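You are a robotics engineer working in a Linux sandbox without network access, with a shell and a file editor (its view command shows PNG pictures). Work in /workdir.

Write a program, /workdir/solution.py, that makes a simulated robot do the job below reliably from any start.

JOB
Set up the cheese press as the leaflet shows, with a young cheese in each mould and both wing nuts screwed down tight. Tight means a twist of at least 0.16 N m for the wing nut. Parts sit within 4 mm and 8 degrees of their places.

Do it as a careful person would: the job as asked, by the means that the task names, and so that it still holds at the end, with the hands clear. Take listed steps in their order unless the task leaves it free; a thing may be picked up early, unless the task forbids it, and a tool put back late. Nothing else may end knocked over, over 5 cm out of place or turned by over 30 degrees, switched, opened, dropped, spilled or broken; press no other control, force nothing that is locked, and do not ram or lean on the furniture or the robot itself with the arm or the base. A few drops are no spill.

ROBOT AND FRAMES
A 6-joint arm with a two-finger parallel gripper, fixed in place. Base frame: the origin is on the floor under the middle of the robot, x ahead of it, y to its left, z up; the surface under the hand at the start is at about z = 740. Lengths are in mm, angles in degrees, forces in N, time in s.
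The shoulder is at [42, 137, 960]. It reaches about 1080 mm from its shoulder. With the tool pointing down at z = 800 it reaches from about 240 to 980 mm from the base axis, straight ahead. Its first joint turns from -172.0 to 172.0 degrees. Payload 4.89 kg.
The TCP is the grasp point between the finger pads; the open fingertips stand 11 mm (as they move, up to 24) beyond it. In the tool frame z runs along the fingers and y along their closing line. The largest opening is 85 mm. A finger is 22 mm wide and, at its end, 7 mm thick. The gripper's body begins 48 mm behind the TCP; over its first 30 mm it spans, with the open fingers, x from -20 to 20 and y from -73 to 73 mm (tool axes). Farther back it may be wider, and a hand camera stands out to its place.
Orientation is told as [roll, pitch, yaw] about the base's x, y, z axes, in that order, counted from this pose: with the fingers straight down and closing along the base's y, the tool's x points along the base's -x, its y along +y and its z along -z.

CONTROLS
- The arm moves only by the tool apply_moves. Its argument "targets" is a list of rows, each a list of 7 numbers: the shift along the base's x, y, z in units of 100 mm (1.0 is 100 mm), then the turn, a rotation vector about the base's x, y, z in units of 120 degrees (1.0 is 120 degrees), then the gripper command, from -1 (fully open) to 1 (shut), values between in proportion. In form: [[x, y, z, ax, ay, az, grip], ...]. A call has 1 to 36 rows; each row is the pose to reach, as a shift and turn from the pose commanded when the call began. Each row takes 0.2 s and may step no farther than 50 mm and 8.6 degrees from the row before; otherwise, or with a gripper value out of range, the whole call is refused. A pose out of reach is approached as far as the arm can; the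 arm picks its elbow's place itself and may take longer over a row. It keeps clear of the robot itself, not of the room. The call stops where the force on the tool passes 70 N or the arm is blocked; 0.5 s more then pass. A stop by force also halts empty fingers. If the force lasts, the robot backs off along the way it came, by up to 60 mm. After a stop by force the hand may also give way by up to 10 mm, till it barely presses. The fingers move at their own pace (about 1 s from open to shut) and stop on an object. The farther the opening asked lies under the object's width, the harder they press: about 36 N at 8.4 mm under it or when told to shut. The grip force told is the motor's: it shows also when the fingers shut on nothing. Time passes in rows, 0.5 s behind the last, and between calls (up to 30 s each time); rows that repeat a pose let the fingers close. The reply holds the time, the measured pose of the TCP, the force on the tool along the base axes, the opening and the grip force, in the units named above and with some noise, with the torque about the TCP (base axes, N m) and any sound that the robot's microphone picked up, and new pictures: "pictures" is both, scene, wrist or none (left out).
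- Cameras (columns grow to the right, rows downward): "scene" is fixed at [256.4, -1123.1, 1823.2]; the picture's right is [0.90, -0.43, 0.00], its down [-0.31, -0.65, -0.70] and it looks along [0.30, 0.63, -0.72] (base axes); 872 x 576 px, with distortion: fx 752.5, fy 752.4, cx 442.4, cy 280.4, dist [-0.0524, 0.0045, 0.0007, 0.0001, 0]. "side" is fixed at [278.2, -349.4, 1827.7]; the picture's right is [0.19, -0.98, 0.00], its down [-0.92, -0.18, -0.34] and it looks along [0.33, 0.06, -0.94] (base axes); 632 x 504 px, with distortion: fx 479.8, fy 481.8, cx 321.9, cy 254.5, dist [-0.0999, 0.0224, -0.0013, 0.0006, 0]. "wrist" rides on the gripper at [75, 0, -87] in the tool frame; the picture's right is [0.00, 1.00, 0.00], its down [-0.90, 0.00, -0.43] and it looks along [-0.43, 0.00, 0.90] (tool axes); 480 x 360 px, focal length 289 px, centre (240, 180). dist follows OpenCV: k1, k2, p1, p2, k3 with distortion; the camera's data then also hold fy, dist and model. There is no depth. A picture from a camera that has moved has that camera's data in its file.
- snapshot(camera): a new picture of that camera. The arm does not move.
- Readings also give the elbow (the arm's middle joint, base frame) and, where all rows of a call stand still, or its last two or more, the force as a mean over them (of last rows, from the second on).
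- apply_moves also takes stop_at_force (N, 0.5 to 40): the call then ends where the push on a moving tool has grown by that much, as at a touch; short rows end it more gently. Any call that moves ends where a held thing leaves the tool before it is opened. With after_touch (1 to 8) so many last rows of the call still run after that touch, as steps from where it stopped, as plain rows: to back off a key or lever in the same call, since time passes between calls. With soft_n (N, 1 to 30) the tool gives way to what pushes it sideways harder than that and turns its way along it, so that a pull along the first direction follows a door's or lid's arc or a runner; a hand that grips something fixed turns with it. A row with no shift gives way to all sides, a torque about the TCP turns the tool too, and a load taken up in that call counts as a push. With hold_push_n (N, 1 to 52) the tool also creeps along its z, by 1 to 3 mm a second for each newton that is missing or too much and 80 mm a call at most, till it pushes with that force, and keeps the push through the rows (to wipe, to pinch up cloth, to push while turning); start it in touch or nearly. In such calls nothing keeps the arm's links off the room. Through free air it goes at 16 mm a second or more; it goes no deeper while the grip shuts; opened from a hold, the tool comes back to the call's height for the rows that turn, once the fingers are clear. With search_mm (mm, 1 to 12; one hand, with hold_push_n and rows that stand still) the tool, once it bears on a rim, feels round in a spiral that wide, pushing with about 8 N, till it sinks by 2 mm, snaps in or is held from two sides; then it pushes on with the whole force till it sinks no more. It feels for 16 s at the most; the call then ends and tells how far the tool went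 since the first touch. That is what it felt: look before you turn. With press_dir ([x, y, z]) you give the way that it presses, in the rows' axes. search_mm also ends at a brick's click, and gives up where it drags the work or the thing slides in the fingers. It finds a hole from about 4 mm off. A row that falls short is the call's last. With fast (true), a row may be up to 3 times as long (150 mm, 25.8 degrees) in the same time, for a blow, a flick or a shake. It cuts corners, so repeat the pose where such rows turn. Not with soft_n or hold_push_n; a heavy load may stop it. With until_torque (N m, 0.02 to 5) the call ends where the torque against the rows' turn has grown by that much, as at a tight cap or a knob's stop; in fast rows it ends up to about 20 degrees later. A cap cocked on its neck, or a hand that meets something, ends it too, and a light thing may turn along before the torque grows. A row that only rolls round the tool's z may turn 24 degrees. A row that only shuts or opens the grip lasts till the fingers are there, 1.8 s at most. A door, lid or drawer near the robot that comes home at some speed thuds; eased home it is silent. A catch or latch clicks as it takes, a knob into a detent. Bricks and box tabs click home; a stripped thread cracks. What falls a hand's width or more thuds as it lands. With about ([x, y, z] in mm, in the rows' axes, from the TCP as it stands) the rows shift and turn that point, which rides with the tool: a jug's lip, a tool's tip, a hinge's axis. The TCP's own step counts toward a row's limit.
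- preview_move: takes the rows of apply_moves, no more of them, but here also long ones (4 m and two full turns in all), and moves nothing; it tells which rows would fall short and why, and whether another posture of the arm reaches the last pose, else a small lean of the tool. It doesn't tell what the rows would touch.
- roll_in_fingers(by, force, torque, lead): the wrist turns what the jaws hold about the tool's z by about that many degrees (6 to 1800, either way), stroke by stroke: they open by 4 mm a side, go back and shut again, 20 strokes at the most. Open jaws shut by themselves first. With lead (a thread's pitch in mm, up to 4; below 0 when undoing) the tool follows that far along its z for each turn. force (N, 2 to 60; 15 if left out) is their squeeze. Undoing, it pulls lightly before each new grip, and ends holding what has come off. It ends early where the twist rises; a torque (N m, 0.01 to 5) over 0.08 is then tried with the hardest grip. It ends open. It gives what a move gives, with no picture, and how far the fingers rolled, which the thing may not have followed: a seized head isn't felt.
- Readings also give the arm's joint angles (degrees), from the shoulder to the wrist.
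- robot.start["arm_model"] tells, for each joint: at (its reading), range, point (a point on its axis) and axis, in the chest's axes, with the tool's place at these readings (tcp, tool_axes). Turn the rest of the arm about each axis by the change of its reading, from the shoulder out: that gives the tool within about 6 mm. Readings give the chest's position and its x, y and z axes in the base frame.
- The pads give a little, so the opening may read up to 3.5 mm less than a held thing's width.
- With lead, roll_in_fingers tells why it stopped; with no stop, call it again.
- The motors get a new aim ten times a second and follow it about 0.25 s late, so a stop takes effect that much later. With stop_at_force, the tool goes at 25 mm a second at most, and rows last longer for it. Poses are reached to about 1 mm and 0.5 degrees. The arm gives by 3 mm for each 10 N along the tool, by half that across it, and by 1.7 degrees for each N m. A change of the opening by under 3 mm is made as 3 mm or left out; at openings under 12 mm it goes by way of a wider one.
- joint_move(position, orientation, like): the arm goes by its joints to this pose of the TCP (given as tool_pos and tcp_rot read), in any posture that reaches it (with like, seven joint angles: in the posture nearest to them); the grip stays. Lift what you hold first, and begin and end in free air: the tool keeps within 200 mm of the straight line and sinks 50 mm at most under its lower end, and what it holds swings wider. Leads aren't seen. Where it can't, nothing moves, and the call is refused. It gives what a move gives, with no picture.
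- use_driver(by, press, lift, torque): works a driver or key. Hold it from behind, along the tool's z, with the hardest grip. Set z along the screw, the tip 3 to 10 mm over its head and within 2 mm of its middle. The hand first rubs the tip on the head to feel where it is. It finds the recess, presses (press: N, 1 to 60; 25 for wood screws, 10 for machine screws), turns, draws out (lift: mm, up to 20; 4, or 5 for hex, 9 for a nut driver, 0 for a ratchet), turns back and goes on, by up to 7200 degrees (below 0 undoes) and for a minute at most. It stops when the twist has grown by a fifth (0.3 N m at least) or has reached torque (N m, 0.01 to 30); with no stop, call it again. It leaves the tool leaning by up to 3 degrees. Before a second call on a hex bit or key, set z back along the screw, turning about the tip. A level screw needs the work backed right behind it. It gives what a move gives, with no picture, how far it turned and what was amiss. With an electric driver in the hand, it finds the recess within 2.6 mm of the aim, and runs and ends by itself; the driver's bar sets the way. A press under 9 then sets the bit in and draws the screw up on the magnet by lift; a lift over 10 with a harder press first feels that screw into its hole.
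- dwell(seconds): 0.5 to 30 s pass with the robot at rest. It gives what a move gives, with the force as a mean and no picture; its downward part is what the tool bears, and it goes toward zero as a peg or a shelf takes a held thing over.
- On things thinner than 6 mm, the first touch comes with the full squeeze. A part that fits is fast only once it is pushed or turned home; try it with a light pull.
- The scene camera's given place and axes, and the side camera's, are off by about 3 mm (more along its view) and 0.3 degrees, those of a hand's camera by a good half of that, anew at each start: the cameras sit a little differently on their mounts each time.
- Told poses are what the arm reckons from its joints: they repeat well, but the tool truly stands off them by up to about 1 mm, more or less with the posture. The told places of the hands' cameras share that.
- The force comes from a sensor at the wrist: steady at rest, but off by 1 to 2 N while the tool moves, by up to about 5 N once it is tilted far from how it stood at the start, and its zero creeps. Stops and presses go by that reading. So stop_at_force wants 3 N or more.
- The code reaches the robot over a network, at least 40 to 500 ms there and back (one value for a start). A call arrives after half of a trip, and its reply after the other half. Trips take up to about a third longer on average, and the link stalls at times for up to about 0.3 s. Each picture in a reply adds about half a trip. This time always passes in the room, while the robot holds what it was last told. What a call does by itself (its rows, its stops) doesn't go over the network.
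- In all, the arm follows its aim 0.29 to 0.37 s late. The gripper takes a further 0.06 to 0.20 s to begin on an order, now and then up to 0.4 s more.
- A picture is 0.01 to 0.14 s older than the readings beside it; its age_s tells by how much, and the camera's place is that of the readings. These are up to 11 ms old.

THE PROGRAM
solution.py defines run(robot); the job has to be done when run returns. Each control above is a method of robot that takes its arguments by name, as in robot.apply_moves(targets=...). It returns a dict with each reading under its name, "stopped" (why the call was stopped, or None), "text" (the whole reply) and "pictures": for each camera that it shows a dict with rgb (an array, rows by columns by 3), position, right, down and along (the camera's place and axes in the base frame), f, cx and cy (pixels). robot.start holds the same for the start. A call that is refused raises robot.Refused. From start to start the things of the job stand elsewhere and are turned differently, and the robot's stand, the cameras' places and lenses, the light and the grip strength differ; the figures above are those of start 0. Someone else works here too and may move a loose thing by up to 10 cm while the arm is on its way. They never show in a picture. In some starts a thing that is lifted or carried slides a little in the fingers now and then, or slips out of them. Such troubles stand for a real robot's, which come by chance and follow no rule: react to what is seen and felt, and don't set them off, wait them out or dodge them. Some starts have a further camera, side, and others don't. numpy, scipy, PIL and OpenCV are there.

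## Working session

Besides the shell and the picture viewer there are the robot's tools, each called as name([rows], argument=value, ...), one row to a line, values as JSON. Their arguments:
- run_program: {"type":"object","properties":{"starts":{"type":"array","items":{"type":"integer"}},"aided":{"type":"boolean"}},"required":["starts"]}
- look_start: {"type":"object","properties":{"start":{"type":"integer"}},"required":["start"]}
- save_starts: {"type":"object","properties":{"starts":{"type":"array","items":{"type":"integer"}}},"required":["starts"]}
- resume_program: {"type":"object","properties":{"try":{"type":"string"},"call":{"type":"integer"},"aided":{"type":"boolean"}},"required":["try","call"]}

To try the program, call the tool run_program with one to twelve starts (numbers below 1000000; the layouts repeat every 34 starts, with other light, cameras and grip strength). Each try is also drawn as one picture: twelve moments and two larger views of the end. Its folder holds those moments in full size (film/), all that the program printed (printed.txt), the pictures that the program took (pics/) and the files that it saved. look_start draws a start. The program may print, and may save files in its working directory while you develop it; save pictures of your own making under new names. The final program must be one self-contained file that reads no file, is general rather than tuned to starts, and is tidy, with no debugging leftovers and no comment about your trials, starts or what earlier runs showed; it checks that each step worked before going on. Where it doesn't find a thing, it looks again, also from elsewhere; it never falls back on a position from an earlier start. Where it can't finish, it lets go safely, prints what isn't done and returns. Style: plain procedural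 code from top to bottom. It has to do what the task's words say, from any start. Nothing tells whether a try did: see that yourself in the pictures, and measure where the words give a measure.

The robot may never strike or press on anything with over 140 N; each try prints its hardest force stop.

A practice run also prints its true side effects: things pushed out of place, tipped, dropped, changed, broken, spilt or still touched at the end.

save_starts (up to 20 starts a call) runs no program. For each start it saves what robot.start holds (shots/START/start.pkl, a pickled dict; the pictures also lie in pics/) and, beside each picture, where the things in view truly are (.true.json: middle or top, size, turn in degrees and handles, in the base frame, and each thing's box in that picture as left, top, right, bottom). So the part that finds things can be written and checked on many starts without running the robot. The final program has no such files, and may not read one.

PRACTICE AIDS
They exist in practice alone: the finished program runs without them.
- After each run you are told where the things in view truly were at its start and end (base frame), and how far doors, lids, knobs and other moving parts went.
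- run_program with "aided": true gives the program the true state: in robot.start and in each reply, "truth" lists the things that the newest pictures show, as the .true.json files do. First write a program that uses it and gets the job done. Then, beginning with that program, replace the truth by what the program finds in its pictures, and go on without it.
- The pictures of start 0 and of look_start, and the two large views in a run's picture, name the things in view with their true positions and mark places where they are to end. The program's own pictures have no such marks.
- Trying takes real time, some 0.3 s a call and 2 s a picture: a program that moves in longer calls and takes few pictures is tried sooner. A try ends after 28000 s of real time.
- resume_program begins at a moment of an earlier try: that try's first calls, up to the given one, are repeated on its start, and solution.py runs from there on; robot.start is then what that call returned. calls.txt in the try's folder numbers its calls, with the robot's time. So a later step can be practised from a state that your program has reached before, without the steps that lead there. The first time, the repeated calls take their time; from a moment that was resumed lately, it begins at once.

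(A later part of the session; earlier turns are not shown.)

```bash
cd /workdir && ls -la . src dev runs 2>/dev/null | head -100 && wc -l src/*.py && cat src/a_head.py src/b_models.py
```

```text
.:
total 36
drwxr-xr-x  8 agent agent 4096 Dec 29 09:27 .
drwxr-xr-x 22 root  root  4096 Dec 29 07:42 ..
drwxr-xr-x  2 agent agent 4096 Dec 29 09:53 dev
drwxr-xr-x  2 agent agent 4096 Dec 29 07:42 pics
drwxr-xr-x 20 agent agent 4096 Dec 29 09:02 runs
drwxr-xr-x 42 agent agent 4096 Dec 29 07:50 shots
-rw-r--r--  1 agent agent 3028 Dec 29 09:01 solution.py
drwxr-xr-x  2 agent agent 4096 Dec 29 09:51 src
drwxr-xr-x  3 agent agent 4096 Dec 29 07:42 start0

dev:
total 35532
drwxr-xr-x 2 agent agent    4096 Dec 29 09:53 .
drwxr-xr-x 8 agent agent    4096 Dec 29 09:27 ..
-rw-r--r-- 1 agent agent    2417 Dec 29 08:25 base.py
-rw-r--r-- 1 agent agent     196 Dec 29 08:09 c0.pkl
-rw-r--r-- 1 agent agent    1324 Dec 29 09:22 chk.py
-rw-r--r-- 1 agent agent    2071 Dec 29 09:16 col.py
-rw-r--r-- 1 agent agent 2849672 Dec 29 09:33 colours.pkl
-rw-r--r-- 1 agent agent     943 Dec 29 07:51 e1.py
-rw-r--r-- 1 agent agent    1388 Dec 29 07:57 e2.py
-rw-r--r-- 1 agent agent    3264 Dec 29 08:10 e3.py
-rw-r--r-- 1 agent agent    3365 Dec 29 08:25 e4.py
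-rw-r--r-- 1 agent agent    1167 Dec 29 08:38 e5.py
-rw-r--r-- 1 agent agent    1354 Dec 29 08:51 e6.py
-rw-r--r-- 1 agent agent     611 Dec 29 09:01 e7.py
-rw-r--r-- 1 agent agent    2485 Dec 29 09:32 fit1.pkl
-rw-r--r-- 1 agent agent    2485 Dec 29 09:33 fit13.pkl
-rw-r--r-- 1 agent agent    2485 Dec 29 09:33 fit17.pkl
-rw-r--r-- 1 agent agent    2485 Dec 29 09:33 fit18.pkl
-rw-r--r-- 1 agent agent    2485 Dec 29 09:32 fit2.pkl
-rw-r--r-- 1 agent agent    2655 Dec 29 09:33 fit20.pkl
-rw-r--r-- 1 agent agent    2485 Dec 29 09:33 fit22.pkl
-rw-r--r-- 1 agent agent    2485 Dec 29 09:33 fit28.pkl
-rw-r--r-- 1 agent agent    2485 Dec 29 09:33 fit30.pkl
-rw-r--r-- 1 agent agent    2655 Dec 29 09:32 fit4.pkl
-rw-r--r-- 1 agent agent    2485 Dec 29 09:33 fit8.pkl
-rw-r--r-- 1 agent agent    2485 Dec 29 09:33 fit9.pkl
-rw-r--r-- 1 agent agent    2408 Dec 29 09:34 lib.py
-rw-r--r-- 1 agent agent 4926507 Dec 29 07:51 m0.png
-rw-r--r-- 1 agent agent 4816921 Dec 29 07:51 m12.png
-rw-r--r-- 1 agent agent 4716041 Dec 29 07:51 m18.png
-rw-r--r-- 1 agent agent 4626047 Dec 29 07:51 m24.png
-rw-r--r-- 1 agent agent 4804472 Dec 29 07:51 m30.png
-rw-r--r-- 1 agent agent 4663284 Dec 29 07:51 m6.png
-rw-r--r-- 1 agent agent    5048 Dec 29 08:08 meas.py
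-rw-r--r-- 1 agent agent    2388 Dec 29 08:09 meas2.py
-rw-r--r-- 1 agent agent     326 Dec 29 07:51 mont.py
-rw-r--r-- 1 agent agent    1433 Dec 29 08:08 ortho.py
-rw-r--r-- 1 agent agent    1898 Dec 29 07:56 reach.py
-rw-r--r-- 1 agent agent     627 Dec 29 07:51 summ.py
-rw-r--r-- 1 agent agent    1136 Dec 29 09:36 t1.py
-rw-r--r-- 1 agent agent     490 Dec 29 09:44 t2.py
-rw-r--r-- 1 agent agent    1929 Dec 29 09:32 t3.py
-rw-r--r-- 1 agent agent     334 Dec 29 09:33 t4.py
-rw-r--r-- 1 agent agent     505 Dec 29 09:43 t5.py
-rw-r--r-- 1 agent agent    1320 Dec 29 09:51 t6.py
-rw-r--r-- 1 agent agent    1566 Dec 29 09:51 t7.py
-rw-r--r-- 1 agent agent     881 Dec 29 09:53 t8.py
-rw-r--r-- 1 agent agent     536 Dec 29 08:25 tile.py
-rw-r--r-- 1 agent agent 3225756 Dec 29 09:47 v.png
-rw-r--r-- 1 agent agent 1562825 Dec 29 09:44 v2.png

runs:
total 80
drwxr-xr-x 20 agent agent 4096 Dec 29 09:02 .
drwxr-xr-x  8 agent agent 4096 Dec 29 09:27 ..
drwxr-xr-x  4 agent agent 4096 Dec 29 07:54 003_start0
drwxr-xr-x  4 agent agent 4096 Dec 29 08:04 004_start0
drwxr-xr-x  4 agent agent 4096 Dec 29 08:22 005_start0
drwxr-xr-x  4 agent agent 4096 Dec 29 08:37 006_start0
drwxr-xr-x  4 agent agent 4096 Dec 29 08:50 007_start0
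drwxr-xr-x  4 agent agent 4096 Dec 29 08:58 008_start0
drwxr-xr-x  4 agent agent 4096 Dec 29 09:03 009_start1
drwxr-xr-x  4 agent agent 4096 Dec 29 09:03 009_start13
drwxr-xr-x  4 agent agent 4096 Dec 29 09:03 009_start17
drwxr-xr-x  4 agent agent 4096 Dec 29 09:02 009_start18
drwxr-xr-x  4 agent agent 4096 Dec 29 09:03 009_start2
drwxr-xr-x  4 agent agent 4096 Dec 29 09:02 009_start20
drwxr-xr-x  4 agent agent 4096 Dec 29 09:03 009_start22
drwxr-xr-x  4 agent agent 4096 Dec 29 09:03 009_start28
drwxr-xr-x  4 agent agent 4096 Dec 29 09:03 009_start30
drwxr-xr-x  4 agent agent 4096 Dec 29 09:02 009_start4
drwxr-xr-x  4 agent agent 4096 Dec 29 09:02 009_start8
drwxr-xr-x  4 agent agent 4096 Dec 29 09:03 009_start9

src:
total 48
drwxr-xr-x 2 agent agent  4096 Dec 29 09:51 .
drwxr-xr-x 8 agent agent  4096 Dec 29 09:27 ..
-rw-r--r-- 1 agent agent  1660 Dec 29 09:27 a_head.py
-rw-r--r-- 1 agent agent  6120 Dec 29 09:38 b_models.py
-rw-r--r-- 1 agent agent 12238 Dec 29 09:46 c_vision.py
-rw-r--r-- 1 agent agent  6537 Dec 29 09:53 d_arm.py
-rw-r--r-- 1 agent agent  4236 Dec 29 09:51 e_grips.py
   70 src/a_head.py
  139 src/b_models.py
  245 src/c_vision.py
  119 src/d_arm.py
   96 src/e_grips.py
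  669 total
"""Sets up the cheese press: tray, moulds, cheeses, followers, bar, springs, wing nuts.

The hand camera finds the parts by colour and outline and fits their edges. Every move is
checked against what was seen, and every step is checked by force, grip width and picture.
Lengths are in mm, angles in degrees, forces in N and torques in N m.
"""
from itertools import product
from types import SimpleNamespace as Record

import cv2
import numpy as np
from scipy import ndimage
from scipy.optimize import least_squares
from scipy.spatial import ConvexHull
from scipy.spatial.transform import Rotation

X, Y, Z = np.eye(3)
TOOL_DOWN = np.diag([-1.0, 1.0, -1.0])
OPEN = 85.0

world = Record()


# ---------------------------------------------------------------- small geometry

def turn(axis, degrees):
    return Rotation.from_rotvec(np.multiply(axis, degrees), degrees=True).as_matrix()


def rotvec(R):
    return Rotation.from_matrix(R).as_rotvec(degrees=True)


def length(v):
    return np.linalg.norm(v, axis=-1)


def unit(v):
    return v / np.maximum(length(v), 1e-9)[..., None]


def heading(v):
    return np.degrees(np.arctan2(v[1], v[0]))


def angle_between(a, b):
    return np.degrees(np.arccos(np.clip(unit(a) @ unit(b), -1, 1)))


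def pose(p, R):
    return Record(p=np.array(p, float), R=R)


def shifted(a, shift):
    return pose(a.p + shift, a.R)


def compose(a, b):
    return pose(a.p + a.R @ b.p, a.R @ b.R)


def inverse(a):
    return pose(-a.R.T @ a.p, a.R.T)


def hand_turn(yaw, tilt=0.0):
    """The tool pointing down at this yaw; a positive tilt lowers the camera's side."""
    return turn(Z, yaw) @ turn(Y, -tilt) @ TOOL_DOWN


# ---------------------------------------------------------------- shapes of the things
# A thing is a set of convex solids. Its origin is the middle of its underside, z is up.

def box(size, bottom=0.0, x=0.0, y=0.0):
    corners = np.array(list(product((-0.5, 0.5), (-0.5, 0.5), (0, 1))))
    return corners * size + [x, y, bottom]


def circle(radius, z, x=0.0):
    a = np.linspace(0, 2 * np.pi, int(np.clip(radius * 2, 24, 48)), endpoint=False)
    return np.c_[x + radius * np.cos(a), radius * np.sin(a), np.full(len(a), z)]


def lathe(profile, x=0.0):
    rim = circle(profile[0][0], 0) / profile[0][0]
    return np.vstack([rim * radius + [x, 0, z] for radius, z in profile])


def prism(outline, thickness):
    return np.array([(x, side * thickness / 2, z) for x, z in outline for side in (-1, 1)])


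def make_solid(corners):
    """Corners, face planes, and the face planes with bevels added for telling distances."""
    faces = np.unique(ConvexHull(corners).equations.round(5), axis=0)
    bevels = unit(np.array([d for d in product((-1.0, 0, 1), repeat=3) if any(d)]))
    hull = np.vstack([faces, np.c_[bevels, -(corners @ bevels.T).max(0)]])
    middle = (corners.min(0) + corners.max(0)) / 2
    return Record(corners=corners, faces=faces, hull=hull, middle=middle,
                  radius=length(corners - middle).max())


def edge_samples(corners, spacing):
    """Points along a solid's edges, each with its direction and its two faces' normals."""
    hull = ConvexHull(corners)
    normals, samples = hull.equations[:, :3], []
    for i, k in product(range(len(normals)), range(3)):
        j = hull.neighbors[i, k]
        if j > i and normals[i] @ normals[j] < 0.9999:
            a, b = corners[np.delete(hull.simplices[i], k)]
            count = max(1, round(length(b - a) / spacing))
            samples += [(a + (b - a) * (n + 0.5) / count, unit(b - a), normals[i], normals[j])
                        for n in range(count)]
    return samples


def make_shape(name, solids, spacing, colour, rests=(0,), yaws=(0,), rims=()):
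    """colour: limits of its tone; rests: the tilts at which it can lie; yaws: the turns in
    which to look for it upright; rims: (radius, z, x, facing) of its holes."""
    samples = [s for corners in solids for s in edge_samples(corners, spacing)]
    for radius, z, x, facing in rims:
        samples += [(p, unit(np.cross(Z, p - x * X)), facing * Z, 0 * Z)
                    for p in circle(radius, z, x)]
    corners = np.vstack(solids)
    low, high = corners.min(0), corners.max(0)
    return Record(name=name, solids=[make_solid(c) for c in solids], edges=np.array(samples),
                  corners=corners, size=high - low, middle=(low + high) / 2,
                  colour=np.array(colour), rests=rests, yaws=yaws, round=len(yaws) == 1)


ROD_X, ROD_TOP, SEAT_X = 116.0, 188.0, 45.0
WING = [(9.5, 3.5), (13.1, 3.6), (21.5, 14), (21.1, 21.8), (14.1, 22.7), (7.7, 13)]
SIDES = (-1, 1)
HALF_TURN = range(0, 180, 15)
WOOD = ((-1.0, 0.27), (-0.04, 0.055), (-0.028, 0.028))
GREY = ((-0.9, 1.0), (-0.21, -0.02), (-0.06, 0.04))

SLATE = make_shape(
    "slate",
    [box((280, 124, 26))]
    + [box((24.7, 6.7, 6.5), 26, a * 62.6, b * 49.6) for a in SIDES for b in SIDES]
    + [box((6.7, 39.5, 6.5), 26, a * 97.7) for a in SIDES]
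    + [lathe([(9, 26), (9, 29.4)], a * ROD_X) for a in SIDES]
    + [lathe([(4, 29.4), (4, 186), (3.1, ROD_TOP)], a * ROD_X) for a in SIDES],
    5, ((-1.4, 0.0), (-0.34, -0.13), (-0.08, 0.02)), yaws=HALF_TURN)
LEAFLET = make_shape(
    "leaflet", [prism([(-96.5, 0), (96.5, 0), (49.5, 265)], 420)],
    12, ((0.15, 1.0), (-0.2, 0.03), (-0.06, 0.04)), yaws=range(-45, 46, 15))
TRAY = make_shape(
    "tray",
    [box((180, 84, 4))]
    + [box((186, 3, 19.4), 0, 0, a * 43.5) for a in SIDES]
    + [box((3, 84, 19.4), 0, a * 91.5) for a in SIDES]
    + [lathe([(35, 4), (35, 10.4)], a * SEAT_X) for a in SIDES],
    5, GREY, yaws=HALF_TURN,
    rims=[(31, 4.2, a * SEAT_X, 1) for a in SIDES])
BAR = make_shape(
    "bar", [box((276, 36, 16))],
    6, ((-1.6, 0.3), (0.17, 0.6), (-0.03, 0.2)), (0, 90), HALF_TURN,
    [(5.1, 8 + b * 8, a * ROD_X, b) for a in SIDES for b in SIDES])
MOULD = make_shape(
    "mould", [lathe([(30.2, 0), (30.2, 70)])],
    4, GREY, (0, 90, 180), rims=[(28.3, 70, 0, 1)])
CHEESE = make_shape(
    "cheese", [lathe([(25.7, 0.3), (25.7, 39.7)])],
    4, ((-0.3, 1.0), (-0.12, 0.2), (-0.13, 0.04)), (0, 90))
FOLLOWER = make_shape(
    "follower", [lathe([(26, 0), (26, 12)]), lathe([(14, 12), (14, 56)])],
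    4, ((-0.7, 0.8), (0.04, 0.3), (-0.08, 0.02)), (0, 105.3, 180))
SPRING = make_shape(
    "spring", [lathe([(10, 0), (10, 32)])],
    3, GREY, (0, 90), rims=[(4.8, 32, 0, 1), (4.8, 0, 0, -1)])
NUT = make_shape(
    "wing nut",
    [lathe([(9.7, 0), (8, 12.2)])] + [prism(WING, 3.7) * [a, 1, 1] for a in SIDES],
    2, ((-1.4, 0.8), (0.17, 1.1), (-0.35, -0.06)), (90, 0, 180), HALF_TURN,
    [(4.2, 12.2, 0, 1), (4.2, 0, 0, -1)])


def fingertip(width):
    """How far the fingertips stand beyond the TCP at this opening."""
    return np.interp(width, [0, 19, 36, 44, 55, 70.6, 85.3], [24.3, 24.6, 23.2, 22.2, 20.5, 16.6, 11.3])


def finger_corners(width):
    """The fingers and their links as convex solids in the tool frame, a little too large."""
    y, z = width / 2, fingertip(width)
    finger = [(y - 1, z + 1), (y + 8, z + 1), (y + 12, z - 10), (y + 15, z - 45), (y - 1, z - 45)]
    link = [(y - 1, z - 42), (y + 31, z - 42), (y + 35, z - 52), (73, -80), (4, -80)]
    return [prism(outline, thickness)[:, [1, 0, 2]] * [1, side, 1]
            for outline, thickness in ((finger, 24), (link, 34)) for side in SIDES]


def make_part(shape, x, y, yaw=0.0, tilt=0.0):
    """A thing at rest on the table with its middle over (x, y)."""
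    R = turn(Z, yaw) @ turn(X, tilt)
    p = np.array([x, y, 0.0]) - R @ shape.middle
    p[2] = world.table - (shape.corners @ R[2]).min()
    return Record(shape=shape, p=p, R=R, placed=False)


def middle(part):
    return part.p + part.R @ part.shape.middle


def others(part):
    return [other for other in world.parts if other is not part]
```

```bash
cd /workdir && cat src/c_vision.py
```

```text
# ---------------------------------------------------------------- seeing

def make_view(picture, tool, width):
    """A picture from the hand camera with the tool's pose and a mask of the fingers."""
    rgb = np.asarray(picture["rgb"], np.float32)
    view = Record(rgb=rgb, tool=tool, f=picture["f"], tone=None,
                  centre=np.array([picture["cx"], picture["cy"]]) - 0.5)
    view.clear = 1 - paint(view, [tool.p + c @ tool.R.T for c in finger_corners(width)])
    return view


def camera(view):
    return compose(view.tool, world.mount)


def project(view, points, eye=None):
    eye = eye or camera(view)
    local = (points - eye.p) @ eye.R
    return view.centre + view.f * local[..., :2] / np.maximum(local[..., 2:], 1.0)


def sample(image, uv, how=cv2.INTER_LINEAR):
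    uv = np.clip(uv, -1e4, 1e4).astype(np.float32)
    return cv2.remap(image, uv[..., 0], uv[..., 1], how)


def fill(size, point_sets):
    """A mask of the convex hulls of some sets of pixel places."""
    mask = np.zeros(size, np.uint8)
    for points in point_sets:
        outline = cv2.convexHull(np.round(np.clip(points, -2e4, 2e4) * 8).astype(np.int32))
        cv2.fillConvexPoly(mask, outline, 1, shift=3)
    return mask.astype(np.float32)


def paint(view, corner_sets):
    return fill(view.rgb.shape[:2], [project(view, corners) for corners in corner_sets])


def solid_corners(parts):
    return [part.p + solid.corners @ part.R.T for part in parts for solid in part.shape.solids]


def within(tones, limits):
    """1 where a tone lies within the limits, 0 where it does not, with soft borders."""
    low, high = np.transpose(limits)
    depth = np.minimum(tones - low, high - tones) / [0.15, 0.025, 0.015]
    return np.clip(depth.min(2) + 0.5, 0, 1).astype(np.float32)


def tone(view):
    """Brightness, yellowness and redness of each pixel, as logarithms relative to the table
    round about it. Sheen and shade count as table where no sharp edge sets them off."""
    if view.tone is None:
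        red, green, blue = np.log(cv2.GaussianBlur(view.rgb, (0, 0), 0.8) + 12).transpose(2, 0, 1)
        raw = np.dstack([green, green - blue, red - green + 0.55 * (blue - green)])
        pixels = raw[view.clear > 0][::11]
        view.wood = np.median(pixels, axis=0) if world.wood is None else world.wood
        for spread in (0.08, 0.05, 0.03, 0.03):
            near = length((pixels - view.wood) / [10, 1, 1]) < spread
            if near.sum() > 300:
                view.wood = np.median(pixels[near], axis=0)
        raw -= view.wood
        soft = cv2.GaussianBlur(raw * np.float32([1, 2, 2]), (0, 0), 1)
        slope = length(np.dstack(np.gradient(soft, axis=(0, 1))))
        steep = slope > np.clip(3.5 * np.median(slope[view.clear > 0]), 0.03, 0.06)
        patches, count = ndimage.label(~ndimage.binary_dilation(steep) & (view.clear > 0))
        woody = ndimage.mean(within(raw, WOOD), patches, np.arange(count + 1)) > 0.6
        weight = (woody[patches] & (patches > 0))[2::4, 2::4, None].astype(np.float32)
        total = cv2.GaussianBlur(np.dstack([raw[2::4, 2::4] * weight, weight]), (0, 0), 5)
        view.tone = raw - cv2.resize(total[..., :3] / (total[..., 3:] + 0.02), raw.shape[1::-1])
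        view.tone[..., 1] += np.interp(view.tone[..., 0], [-0.7, -0.1, 0.15, 0.5], [-0.035, -0.012, 0.01, 0.08])
    return view.tone


def level_grid(centre, cells, cell):
    """Points of a square, level grid; rows run along x and columns along y."""
    steps = np.arange(-cells, cells + 1) * cell
    return centre + steps[:, None, None] * X + steps[None, :, None] * Y


def hidden(points, eye, parts):
    """Which points lie behind some solid as seen from the eye."""
    blocked = np.zeros(len(points), bool)
    for part in parts:
        local, origin = (points - part.p) @ part.R, (eye - part.p) @ part.R
        rays = origin - local
        for solid in part.shape.solids:
            near = length(np.cross(solid.middle - local, unit(rays))) < solid.radius
            if near.any():
                height = local[near] @ solid.faces[:, :3].T + solid.faces[:, 3] + 0.3
                rate = rays[near] @ solid.faces[:, :3].T
                crossing = -height / np.where(abs(rate) < 1e-9, 1e-9, rate)
                enter = np.where(rate < 0, crossing, 0).max(1, initial=0)
                leave = np.where(rate >= 0, crossing, 1).min(1, initial=1)
                blocked[near] |= enter < leave
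    return blocked


def visible_edges(part, view):
    """Edge points that should show: in the part's frame, as pixels, and their normals there."""
    eye = camera(view)
    points, along, face_a, face_b = part.shape.edges.transpose(1, 0, 2)
    rays = (eye.p - part.p) @ part.R - points
    front_a, front_b = (rays * face_a).sum(1) > 0, (rays * face_b).sum(1) > 0
    sharp = (face_a * face_b).sum(1) < 0.7
    shown = (front_a != front_b) | (sharp & front_a)
    points, along = points[shown], along[shown]
    placed = part.p + points @ part.R.T
    uv = project(view, placed, eye)
    normals = unit(project(view, placed + 0.1 * along @ part.R.T, eye) - uv)[:, ::-1] * [1, -1]
    keep = sample(view.clear, uv[:, None] + normals[:, None] * [[-2], [2]]).min(1) > 0.99
    keep[keep] = ~hidden(placed[keep], eye.p, others(part) + [part])
    return points[keep], uv[keep], normals[keep]


def nearest_edges(view, uv, normals, reach):
    """For each point, the offset along its normal to a strong edge near it, and if there is one."""
    steps = np.arange(-reach - 1, reach + 1.01, 0.5)
    line = uv[:, None] + steps[:, None] * normals[:, None]
    sideways = normals[:, None, ::-1] * [1, -1]
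    profile = sum(sample(view.rgb, line + k * sideways, cv2.INTER_CUBIC) for k in (-1, 0, 1)) / 3
    slope = length(profile[:, 2:] - profile[:, :-2])
    before, peak, after = slope[:, :-2], slope[:, 1:-1], slope[:, 2:]
    score = peak * (peak >= before) * (peak >= after) * np.exp(-0.7 * (steps[2:-2] / reach) ** 2)
    best = np.arange(len(uv)), score.argmax(1)
    bend = np.minimum(before[best] - 2 * peak[best] + after[best], -1e-6)
    offset = steps[2:-2][best[1]] + np.clip(0.25 * (before[best] - after[best]) / bend, -0.25, 0.25)
    return offset, score[best] > 12


def edge_matches(part, views, reach):
    matches = []
    for view in views:
        points, uv, normals = visible_edges(part, view)
        if len(points):
            offset, found = nearest_edges(view, uv, normals, reach)
            matches.append(Record(view=view, points=points, normals=normals, offset=offset,
                                  found=found, target=uv + normals * offset[:, None]))
    return matches


def support(part, views):
    """The share of the part's edges that the pictures bear out."""
    hits = [m.found & (abs(m.offset) < 1.1) for m in edge_matches(part, views, 2)]
    return sum(h.sum() for h in hits) / (sum(map(len, hits)) + 10)


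def fit(part, views, leeway, axes=np.eye(3), reaches=(5, 3, 2, 1.5), mount_leeway=(0,) * 6):
    """Moves the part onto its edges in the pictures and returns their support. leeway is the
    doubt about its shift along and turn about the axes; mount_leeway that about the camera."""
    leeway = np.array([*leeway, *mount_leeway], float)
    free = leeway > 0
    first, pivot, mount = pose(part.p, part.R), middle(part), world.mount

    def apply(values):
        change = np.zeros(12)
        change[free] = values * leeway[free]
        spin = turn(axes @ change[3:6], 1)
        part.p, part.R = pivot + axes @ change[:3] + spin @ (first.p - pivot), spin @ first.R
        world.mount = compose(mount, pose(change[6:9], turn(change[9:], 1)))

    def misfit(values, matches):
        apply(values)
        gaps = [((project(m.view, part.p + m.points @ part.R.T) - m.target) * m.normals).sum(1)[m.found]
                for m in matches]
        return np.concatenate(gaps + [0.7 * values])

    values = np.zeros(free.sum())
    for reach in reaches:
        matches = edge_matches(part, views, reach)
        values = least_squares(misfit, values, args=(matches,), loss="cauchy", f_scale=reach / 3,
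                               diff_step=None, xtol=1e-4, ftol=1e-4, max_nfev=12).x
        apply(values)
    return support(part, views)


def fit_on_table(part, views, doubt=4.0, reaches=(5, 3, 2, 1.5)):
    lying = abs(part.R[2, 2]) < 0.9
    return fit(part, views, (doubt, doubt, 0.5, 0, 0, 8 if lying or not part.shape.round else 0),
               reaches=reaches)


def outline_match(shape, spot, tilt, layers):
    """The rest pose near a spot whose outline best parts the shape's colour from the table."""
    cell = max(1.5, length(shape.size) / 70)
    inner, slack = int(0.62 * length(shape.size) / cell) + 6, int(6 + 0.2 * length(shape.size) / cell)
    grid = level_grid(spot, inner + slack, cell)
    warped = [(camera(view).p, cv2.split(sample(maps, project(view, grid)))) for view, maps in layers]
    warped.sort(key=lambda w: -w[1][2][2 * slack:-2 * slack, 2 * slack:-2 * slack].mean() / length(w[0] - spot))

    def rate(yaw):
        part = make_part(shape, *spot[:2], yaw, tilt)
        sums = np.zeros((4, 2 * slack + 1, 2 * slack + 1))
        for eye, (own, wood, shown) in warped[:4]:
            flat = [eye + (c - eye) * (spot[2] - eye[2]) / (c[:, 2:] - eye[2]) for c in solid_corners([part])]
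            inside = fill((2 * inner + 1,) * 2, [(f - spot)[:, 1::-1] / cell + inner for f in flat])
            around = cv2.dilate(inside, np.ones((9, 9))) - inside
            for total, image, mask in zip(sums, (own - wood, shown) * 2, (inside, inside, around, around)):
                total += cv2.matchTemplate(image, mask, cv2.TM_CCORR) / max(mask.sum(), 1)
        score = (sums[0] / (sums[1] + 0.15) - sums[2] / (sums[3] + 0.15)) / 2
        part.p[:2] += (np.array(np.unravel_index(score.argmax(), score.shape)) - slack) * cell
        return Record(score=score.max(), part=part, yaw=yaw)

    yaws = np.arange(0, 360, 15) if tilt % 180 else shape.yaws
    best = max(map(rate, yaws), key=lambda r: r.score)
    for step in (7, 3.5, 1.5) if len(yaws) > 1 else ():
        best = max([best, rate(best.yaw - step), rate(best.yaw + step)], key=lambda r: r.score)
    best.settled = abs(middle(best.part) - spot)[:2].max() < 0.5 * slack * cell
    return best


def detect(shape, views, centre, radius, tilts, count=1):
    """Up to count things of this shape on the table, among what known things do not explain."""
    layers = []
    for view in views:
        unexplained = view.clear * (1 - cv2.dilate(paint(view, solid_corners(world.parts)), np.ones((3, 3))))
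        wood = within(tone(view), WOOD)
        maps = np.dstack([within(tone(view), shape.colour) * (1 - wood), wood, np.ones_like(wood)])
        layers.append((view, maps * unexplained[..., None]))
    level = world.table + min(shape.size[2] / 2, 25)
    grid = level_grid(np.array([*centre[:2], level]), int(radius / 4), 4)
    total = sum(sample(maps, project(view, grid)) for view, maps in layers)
    own, wood = (total[..., k] / (total[..., 2] + 0.3) for k in (0, 1))
    blur = np.sqrt(shape.size[0] * shape.size[1]) / 14
    heat = (ndimage.gaussian_filter(own, blur) - ndimage.gaussian_filter(own, 3 * blur)) \
        * np.minimum(1, 2 * ndimage.gaussian_filter(wood, 3 * blur))
    peaks = np.argwhere((heat == ndimage.maximum_filter(heat, int(4 * blur) + 3)) & (heat > 0.03))
    rated = []
    for peak, tilt in product(sorted(map(tuple, peaks), key=lambda peak: -heat[peak])[:count + 4], tilts):
        match = outline_match(shape, grid[peak], tilt, layers)
        for _ in range(2):
            if match.score > 0.2 and not match.settled:
                match = outline_match(shape, np.array([*middle(match.part)[:2], level]), tilt, layers)
        if match.score > 0.43:
            match.edges = fit_on_table(match.part, views, 4 + blur / 2, (4 + blur // 2, 4, 3, 2, 1.5))
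            match.part.score = match.score, match.edges
            rated.append(match)
    found = []
    for match in sorted(rated, key=lambda r: -r.score * r.edges ** 2):
        if match.edges > 0.55 and all(length(middle(match.part) - middle(f)) > shape.size[1] for f in found):
            found.append(match.part)
    return found[:count + 2]
```

```bash
cd /workdir && cat src/d_arm.py src/e_grips.py && cat dev/lib.py
```

```text
# ---------------------------------------------------------------- the arm and its room
# A stance is the TCP's place followed by three wrist angles in radians: the dip of the
# wrist's middle link and the last two joints. Straight lines between stances are paths.

UPPER_ARM, FOREARM, WRIST_ASIDE, WRIST_LINK, WRIST_TO_TCP = 425.0, 392.0, 134.0, 100.0, 242.0


def stance(tool):
    along = tool.R[:, 2]
    wrist = tool.p - WRIST_TO_TCP * along - world.shoulder
    swing = np.arctan2(wrist[1], wrist[0]) - np.arcsin(min(1, WRIST_ASIDE / length(wrist[:2])))
    out = np.array([np.cos(swing), np.sin(swing), 0])
    aside = np.cross(Z, out)
    link = unit(np.cross(along, aside))
    return np.array([*tool.p, np.arctan2(-link[2], link @ out), np.arccos(along @ aside),
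                     np.arctan2(-tool.R[:, 0] @ np.cross(along, link), -tool.R[:, 0] @ link)])


def arm_at(stances):
    """For each stance: the tool's axes, the elbow's bend, if it is reached, and the arm as balls."""
    stances = np.atleast_2d(stances)
    p = stances[:, :3] - world.shoulder
    dip, sway, roll = stances[:, 3:].T[..., None]
    offset = (WRIST_ASIDE + WRIST_TO_TCP * np.cos(sway[:, 0])) / length(p[:, :2])
    swing = np.arctan2(p[:, 1], p[:, 0]) - np.arcsin(np.clip(offset, -1, 1))
    out = np.c_[np.cos(swing), np.sin(swing), 0 * swing]
    aside = np.cross(Z, out)
    link = np.cos(dip) * out - np.sin(dip) * Z
    along = np.cos(sway) * aside - np.sin(sway) * (np.cos(dip) * Z + np.sin(dip) * out)
    across = -np.cos(roll) * link - np.sin(roll) * np.cross(along, link)
    wrist = p - WRIST_TO_TCP * along
    end = wrist - WRIST_LINK * link - WRIST_ASIDE * aside
    cosine = (length(end) ** 2 - UPPER_ARM ** 2 - FOREARM ** 2) / (2 * UPPER_ARM * FOREARM)
    bend = np.arccos(np.clip(cosine, -1, 1))
    lean = np.arctan2((end * out).sum(1), end[:, 2]) \
        - np.arctan2(FOREARM * np.sin(bend), UPPER_ARM + FOREARM * np.cos(bend))
    elbow = UPPER_ARM * (np.sin(lean)[:, None] * out + np.cos(lean)[:, None] * Z)
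    balls = ([(elbow + k * aside, 60) for k in (25, 85, 145)]
             + [(elbow + k * (end - elbow) + 7 * aside, 41) for k in np.linspace(0.1, 0.94, 15)]
             + [(end + k * aside, 42) for k in np.linspace(-13, 127, 7)]
             + [(wrist - k * link, 42) for k in np.linspace(-10, 110, 6)]
             + [(wrist + k * along, 42) for k in np.linspace(-20, 115, 7)])
    bend = np.degrees(bend)
    reached = (bend > 6) & (bend < 150) & (abs(roll[:, 0]) < np.radians(173)) & (abs(sway[:, 0] - np.pi / 2) < 1.1)
    return Record(R=np.stack([across, np.cross(along, across), along], axis=2), bend=bend, reached=reached,
                  balls=np.stack([b[0] for b in balls], axis=1) + world.shoulder, radii=[b[1] for b in balls])


def hand_balls(width):
    """The gripper and its camera as rows of x, y, z and radius in the tool frame."""
    y, z = width / 2, fingertip(width)
    finger = ([(x, y + 4, z - k, 4.5) for x in (-7, 0, 7) for k in (4, 12, 22, 32)]
              + [(x, y + 6.5, z - k, 5.5) for x in (-4, 4) for k in (13, 22, 31, 40)]
              + [(x, y + k, z - 53, 10) for x in (-5, 5) for k in (10, 24)]
              + [(0, y / 2 + 36, -58, 17), (0, 50, -80, 20), (0, 22, -66, 21)])
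    body = [(0, 0, -98, 43), (0, 0, -125, 44), (79, 0, -98, 29), (50, 0, -118, 26)]
    return np.vstack([body, finger, np.multiply(finger, [1, -1, 1, 1])])


def load_balls(part, grasp):
    steps = [np.linspace(-size / 2 + 3, size / 2 - 3, int(size / 12) + 2) for size in part.shape.size]
    points = grasp.p + (part.shape.middle + np.array(list(product(*steps)))) @ grasp.R.T
    if part.shape.round:
        points = points[length(((points - grasp.p) @ grasp.R)[:, :2]) < part.shape.size[0] / 2]
    return np.c_[points, np.full(len(points), 5)]


def clearance(stances, balls, parts):
    """For each stance, the gap (up to 30) between robot and room; -99 if it is out of reach."""
    arm = arm_at(stances)
    hand = np.atleast_2d(stances)[:, None, :3] + balls[:, :3] @ arm.R.transpose(0, 2, 1)
    centres = np.concatenate([arm.balls, hand], axis=1)
    radii = np.broadcast_to(np.r_[arm.radii, balls[:, 3]], centres.shape[:2])
    above_table = centres[..., 2] - world.table + np.where(radii < 8, 15, 0)
    gaps = np.minimum(above_table, world.wall - centres[..., 0]) - radii
    for part in parts:
        local = (centres - part.p) @ part.R
        close = (abs(local - part.shape.middle) - part.shape.size / 2).max(2) < radii + 30
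        for solid in part.shape.solids if close.any() else ():
            distance = (local[close] @ solid.hull[:, :3].T + solid.hull[:, 3]).max(1)
            gaps[close] = np.minimum(gaps[close], distance - radii[close])
    return np.where(arm.reached, np.minimum(gaps.min(1), 30), -99)


def raised(start, height):
    """The stance lifted to a height, and drawn in as far as the arm's reach asks."""
    if start[2] >= height:
        return start
    inward = unit((world.shoulder - start[:3]) * [1, 1, 0])
    tries = np.array([[*(start[:2] + k * inward[:2]), height, *start[3:]] for k in range(0, 400, 10)])
    return tries[np.argmax(arm_at(tries).bend > 22)]


def leg(a, b):
    """Stances from a to b, one for each row, gathering and losing speed gently."""
    fine = a + np.linspace(0, 1, 9)[:, None] * (b - a)
    R = arm_at(fine).R
    rows = 8 * max(length(b[:3] - a[:3]) / 8 / 46, length(rotvec(R[1:] @ R[:-1].transpose(0, 2, 1))).max() / 8)
    count = int(np.ceil(rows)) + 2 if rows > 1 else 2
    speeds = np.minimum(1, np.minimum(np.arange(1, count + 1), np.arange(count, 0, -1)) / 3)
    return a + (np.cumsum(speeds) / speeds.sum())[:, None] * (b - a)


def plan_path(start, goal, balls, parts):
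    """The lowest way up, across and down that keeps clear; its corners, or None."""
    a, b = stance(start), stance(goal)
    lowest = 0 if length(goal.p - start.p) < 90 else 150
    for height in world.table + np.array([lowest, 180, 210, 240, 270, 300, 340, 390, 440]):
        corners = [a, raised(a, height), raised(b, height), b]
        path = np.vstack([np.linspace(c, d, 2 + int(length((d - c) * [1, 1, 1, 240, 240, 140]) / 12))
                          for c, d in zip(corners, corners[1:])])
        gaps = clearance(path, balls, parts)
        gone = np.r_[0, np.cumsum(length(np.diff(path[:, :3], axis=0)))]
        wanted = np.minimum(gaps[0] + 0.15 * gone, gaps[-1] + 0.15 * (gone[-1] - gone))
        if gaps[-1] > 0 and (gaps >= np.minimum(wanted, 14) - 2).all():
            return corners
    return None


# ---------------------------------------------------------------- choosing grips and places
# For each shape: how deep between the fingers it is held, the opening to ask for then, and
# its holds as (point, closing direction, width, cost). The first holds are the proper ones.

GRIPS = {
    "tray": (6.5, 0, [((0, side * 44.3, 13), Y, 3, 0) for side in SIDES]),
    "mould": (13, 55, [((0, 0, 58), None, 60.4, 0)]),
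    "cheese": (8.5, None, [((0, 0, 31.5), None, 52, 0)]),
    "follower": (10, 0, [((0, 0, 46), None, 28, 0)]),
    "bar": (6, 0, [((0, 0, 9), Y, 36, 0), ((0, 0, 8), Z, 16, 0)]
            + [((side * x, 0, 9), Y, 36, x / 3) for side in SIDES for x in (40, 80, 120)]),
    "spring": (9, 14, [((0, 0, 23), None, 20, 0)]),
    "wing nut": (8, 0, [((0, 0, 17.7), X, 44, 0), ((0, 0, 9), Z, 19, 25)]),
}
BACK_OFF = 65.0


def upright(part):
    ends_alike = part.shape in (CHEESE, SPRING, BAR)
    return (abs(part.R[2, 2]) if ends_alike else part.R[2, 2]) > 0.95


def grips(part, tilts):
    """All the ways to take the part with the fingers closing level and the tool at these tilts."""
    depth, _, holds = GRIPS[part.shape.name]
    for point, direction, width, cost in holds:
        if direction is not None:
            closing = part.R @ direction
            yaws = heading(closing) + np.array([-90, 90]) if abs(closing[2]) < 0.5 else []
        elif abs(part.R[2, 2]) < 0.9:
            yaws = heading(part.R[:, 2]) + np.array([0, 180])
        else:
            yaws = heading(part.p - world.shoulder) + np.arange(0, 360, 10)
        for yaw, tilt in product(yaws, tilts):
            R, sine = hand_turn(yaw, tilt), np.sin(np.radians(tilt))
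            beyond = fingertip(width) - (depth if abs(tilt) < 50 else min(depth, 7))
            p = part.p + part.R @ point - R @ [8 * sine, 0, beyond]
            p[2] += max(0, world.table + 1.8 - (p[2] + R[2, 2] * fingertip(width) - 11 * abs(sine)))
            yield Record(tool=pose(p, R), point=np.array(point), direction=direction, width=width,
                         opening=min(width + 17, OPEN), cost=cost, tilt=tilt)


def backed_off(tool, distance=BACK_OFF):
    return shifted(tool, -distance * tool.R[:, 2])


def pose_cost(tool, hover, opening, parts):
    """What speaks against working at this pose, coming from hover; infinite if it cannot be."""
    line = np.linspace(stance(tool), stance(hover), 5)
    arm = arm_at(line)
    if not arm.reached.all() or abs(line[0, 5] - line[-1, 5]) > 1:
        return np.inf
    gap = clearance(line, hand_balls(opening), parts).min()
    roll = abs(line[0, 5] - stance(world.aim)[5])
    return np.inf if gap < 1.5 else 150 / (gap + 2) + 0.6 * max(0, 35 - arm.bend.min()) + 2 * roll


def best_grip(part, options):
    best, lowest = None, np.inf
    for grip in sorted(options, key=lambda g: g.cost + 0.4 * abs(g.tilt)):
        cost = grip.cost + 0.4 * abs(grip.tilt)
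        if cost + 4 < lowest:
            cost += pose_cost(grip.tool, backed_off(grip.tool), grip.opening, others(part))
            if cost < lowest:
                best, lowest = grip, cost
    return best


def plain_grip(part):
    """The grip from straight above with which an upright part goes onto the press."""
    return best_grip(part, [g for g in grips(part, [0]) if g.cost == 0]) if upright(part) else None


def quarter_turned(part, grip):
    """The part's turn after it has been swung about the closing line to stand, or half way."""
    axis, closing = part.R[:, 2], grip.tool.R[:, 1]
    if part.R[2, 2] < -0.9:
        return turn(closing, 90 * np.sign(grip.tilt)) @ part.R
    return turn(unit(np.cross(axis, Z)), angle_between(axis, Z)) @ part.R


def righting_grip(part):
    """A grip from which the wrist can stand the part up, with the camera clear of the table."""
    options = []
    for grip in grips(part, (-60, -55, 30, 35)):
        after = quarter_turned(part, grip) @ part.R.T @ grip.tool.R
        tilt = np.degrees(np.arctan2(-after[2, 0], -after[2, 2]))
        if abs(after[2, 1]) < 0.4 and -62 < tilt < 37:
            options.append(grip)
    return best_grip(part, options)


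def fetching_grip(part):
    return best_grip(part, grips(part, (0, 10, 20, 30, -10, -20, -30, -40, -50, -56, -62)))


import sys,glob,pickle,json,time,numpy as np,cv2,types
np.set_printoptions(precision=2,suppress=True,linewidth=200)
src=''.join(open(f).read() for f in sorted(glob.glob('/workdir/src/[a-y]_*.py')))
open('/tmp/sol.py','w').write(src)
sys.path.insert(0,'/tmp'); sys.path.insert(0,'/workdir/dev')
from sol import *
import sol
from reach import truth
SH={'slate':SLATE,'leaflet':LEAFLET,'tray':TRAY,'bar':BAR,'mould':MOULD,'cheese':CHEESE,'follower':FOLLOWER,'spring':SPRING,'nut':NUT}
def reset():
    world.table=740.; world.parts=[]; world.wood=None; world.held=None
    world.mount=pose([75,0,-87],np.array([[0,1,0],[-.9026,0,-.4305],[-.4305,0,.9026]]).T)
def lv(f):
    w=pickle.load(open(f,'rb')); return make_view(w,pose(w['tool_pos'],w['R']),w['opening'])
def tparts(T):
    out=[]
    for t in T:
        s=SH[t['name'].split()[-1]]; out.append(make_part(s,t['centre'][0],t['centre'][1],t['yaw'],t['tilt']))
    return out
def draw(view,parts,zoom=None,size=480):
    im=np.ascontiguousarray(view.rgb[:,:,::-1]).astype(np.uint8); A=np.array([[2,0,.5],[0,2,.5]],float); sz=(960,720)
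    if zoom is not None:
        uv=project(view,zoom.p+zoom.shape.corners@zoom.R.T); uv=np.clip(uv,0,[480,360]); m=(uv.min(0)+uv.max(0))/2; h=(uv.max(0)-uv.min(0)).max()/2+10; s=size/2/h
        A=np.array([[s,0,size/2-m[0]*s],[0,s,size/2-m[1]*s]]); sz=(size,size)
    im=cv2.warpAffine(im,A,sz,flags=cv2.INTER_CUBIC)
    for p in parts:
        for m in edge_matches(p,[view],2):
            uv=m.target-m.normals*m.offset[:,None]
            for q,ok in zip(uv*A[0,0]+A[:,2],m.found&(abs(m.offset)<1.1)):
                cv2.circle(im,(int(round(q[0])),int(round(q[1]))),1,(0,255,0) if ok else (0,0,255),-1)
    return im
def sheet(ims,k,f='/workdir/dev/v.png'):
    ims=list(ims)
    while len(ims)%k: ims.append(ims[0]*0)
    cv2.imwrite(f,np.vstack([np.hstack(ims[i:i+k]) for i in range(0,len(ims),k)]))
def tparts(T):
    out=[]
    for t in T:
        s=SH[t['name'].split()[-1]]; out.append(make_part(s,t['centre'][0],t['centre'][1],t['yaw'],t['tilt']))
    return out
def survey_views(s,pat='x_s?.pkl'):
    V=[lv(f) for f in sorted(glob.glob(f'/workdir/runs/009_start{s}/'+pat))]
    return V
STARTS=[1,2,4,8,9,13,17,18,20,22,28,30]
def fitted(s):
    P,m=pickle.load(open(f'/workdir/dev/fit{s}.pkl','rb')); return [Record(shape=[x for x in SH.values() if x.name==n][0],p=p,R=R,placed=False) for n,p,R in P],m
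```

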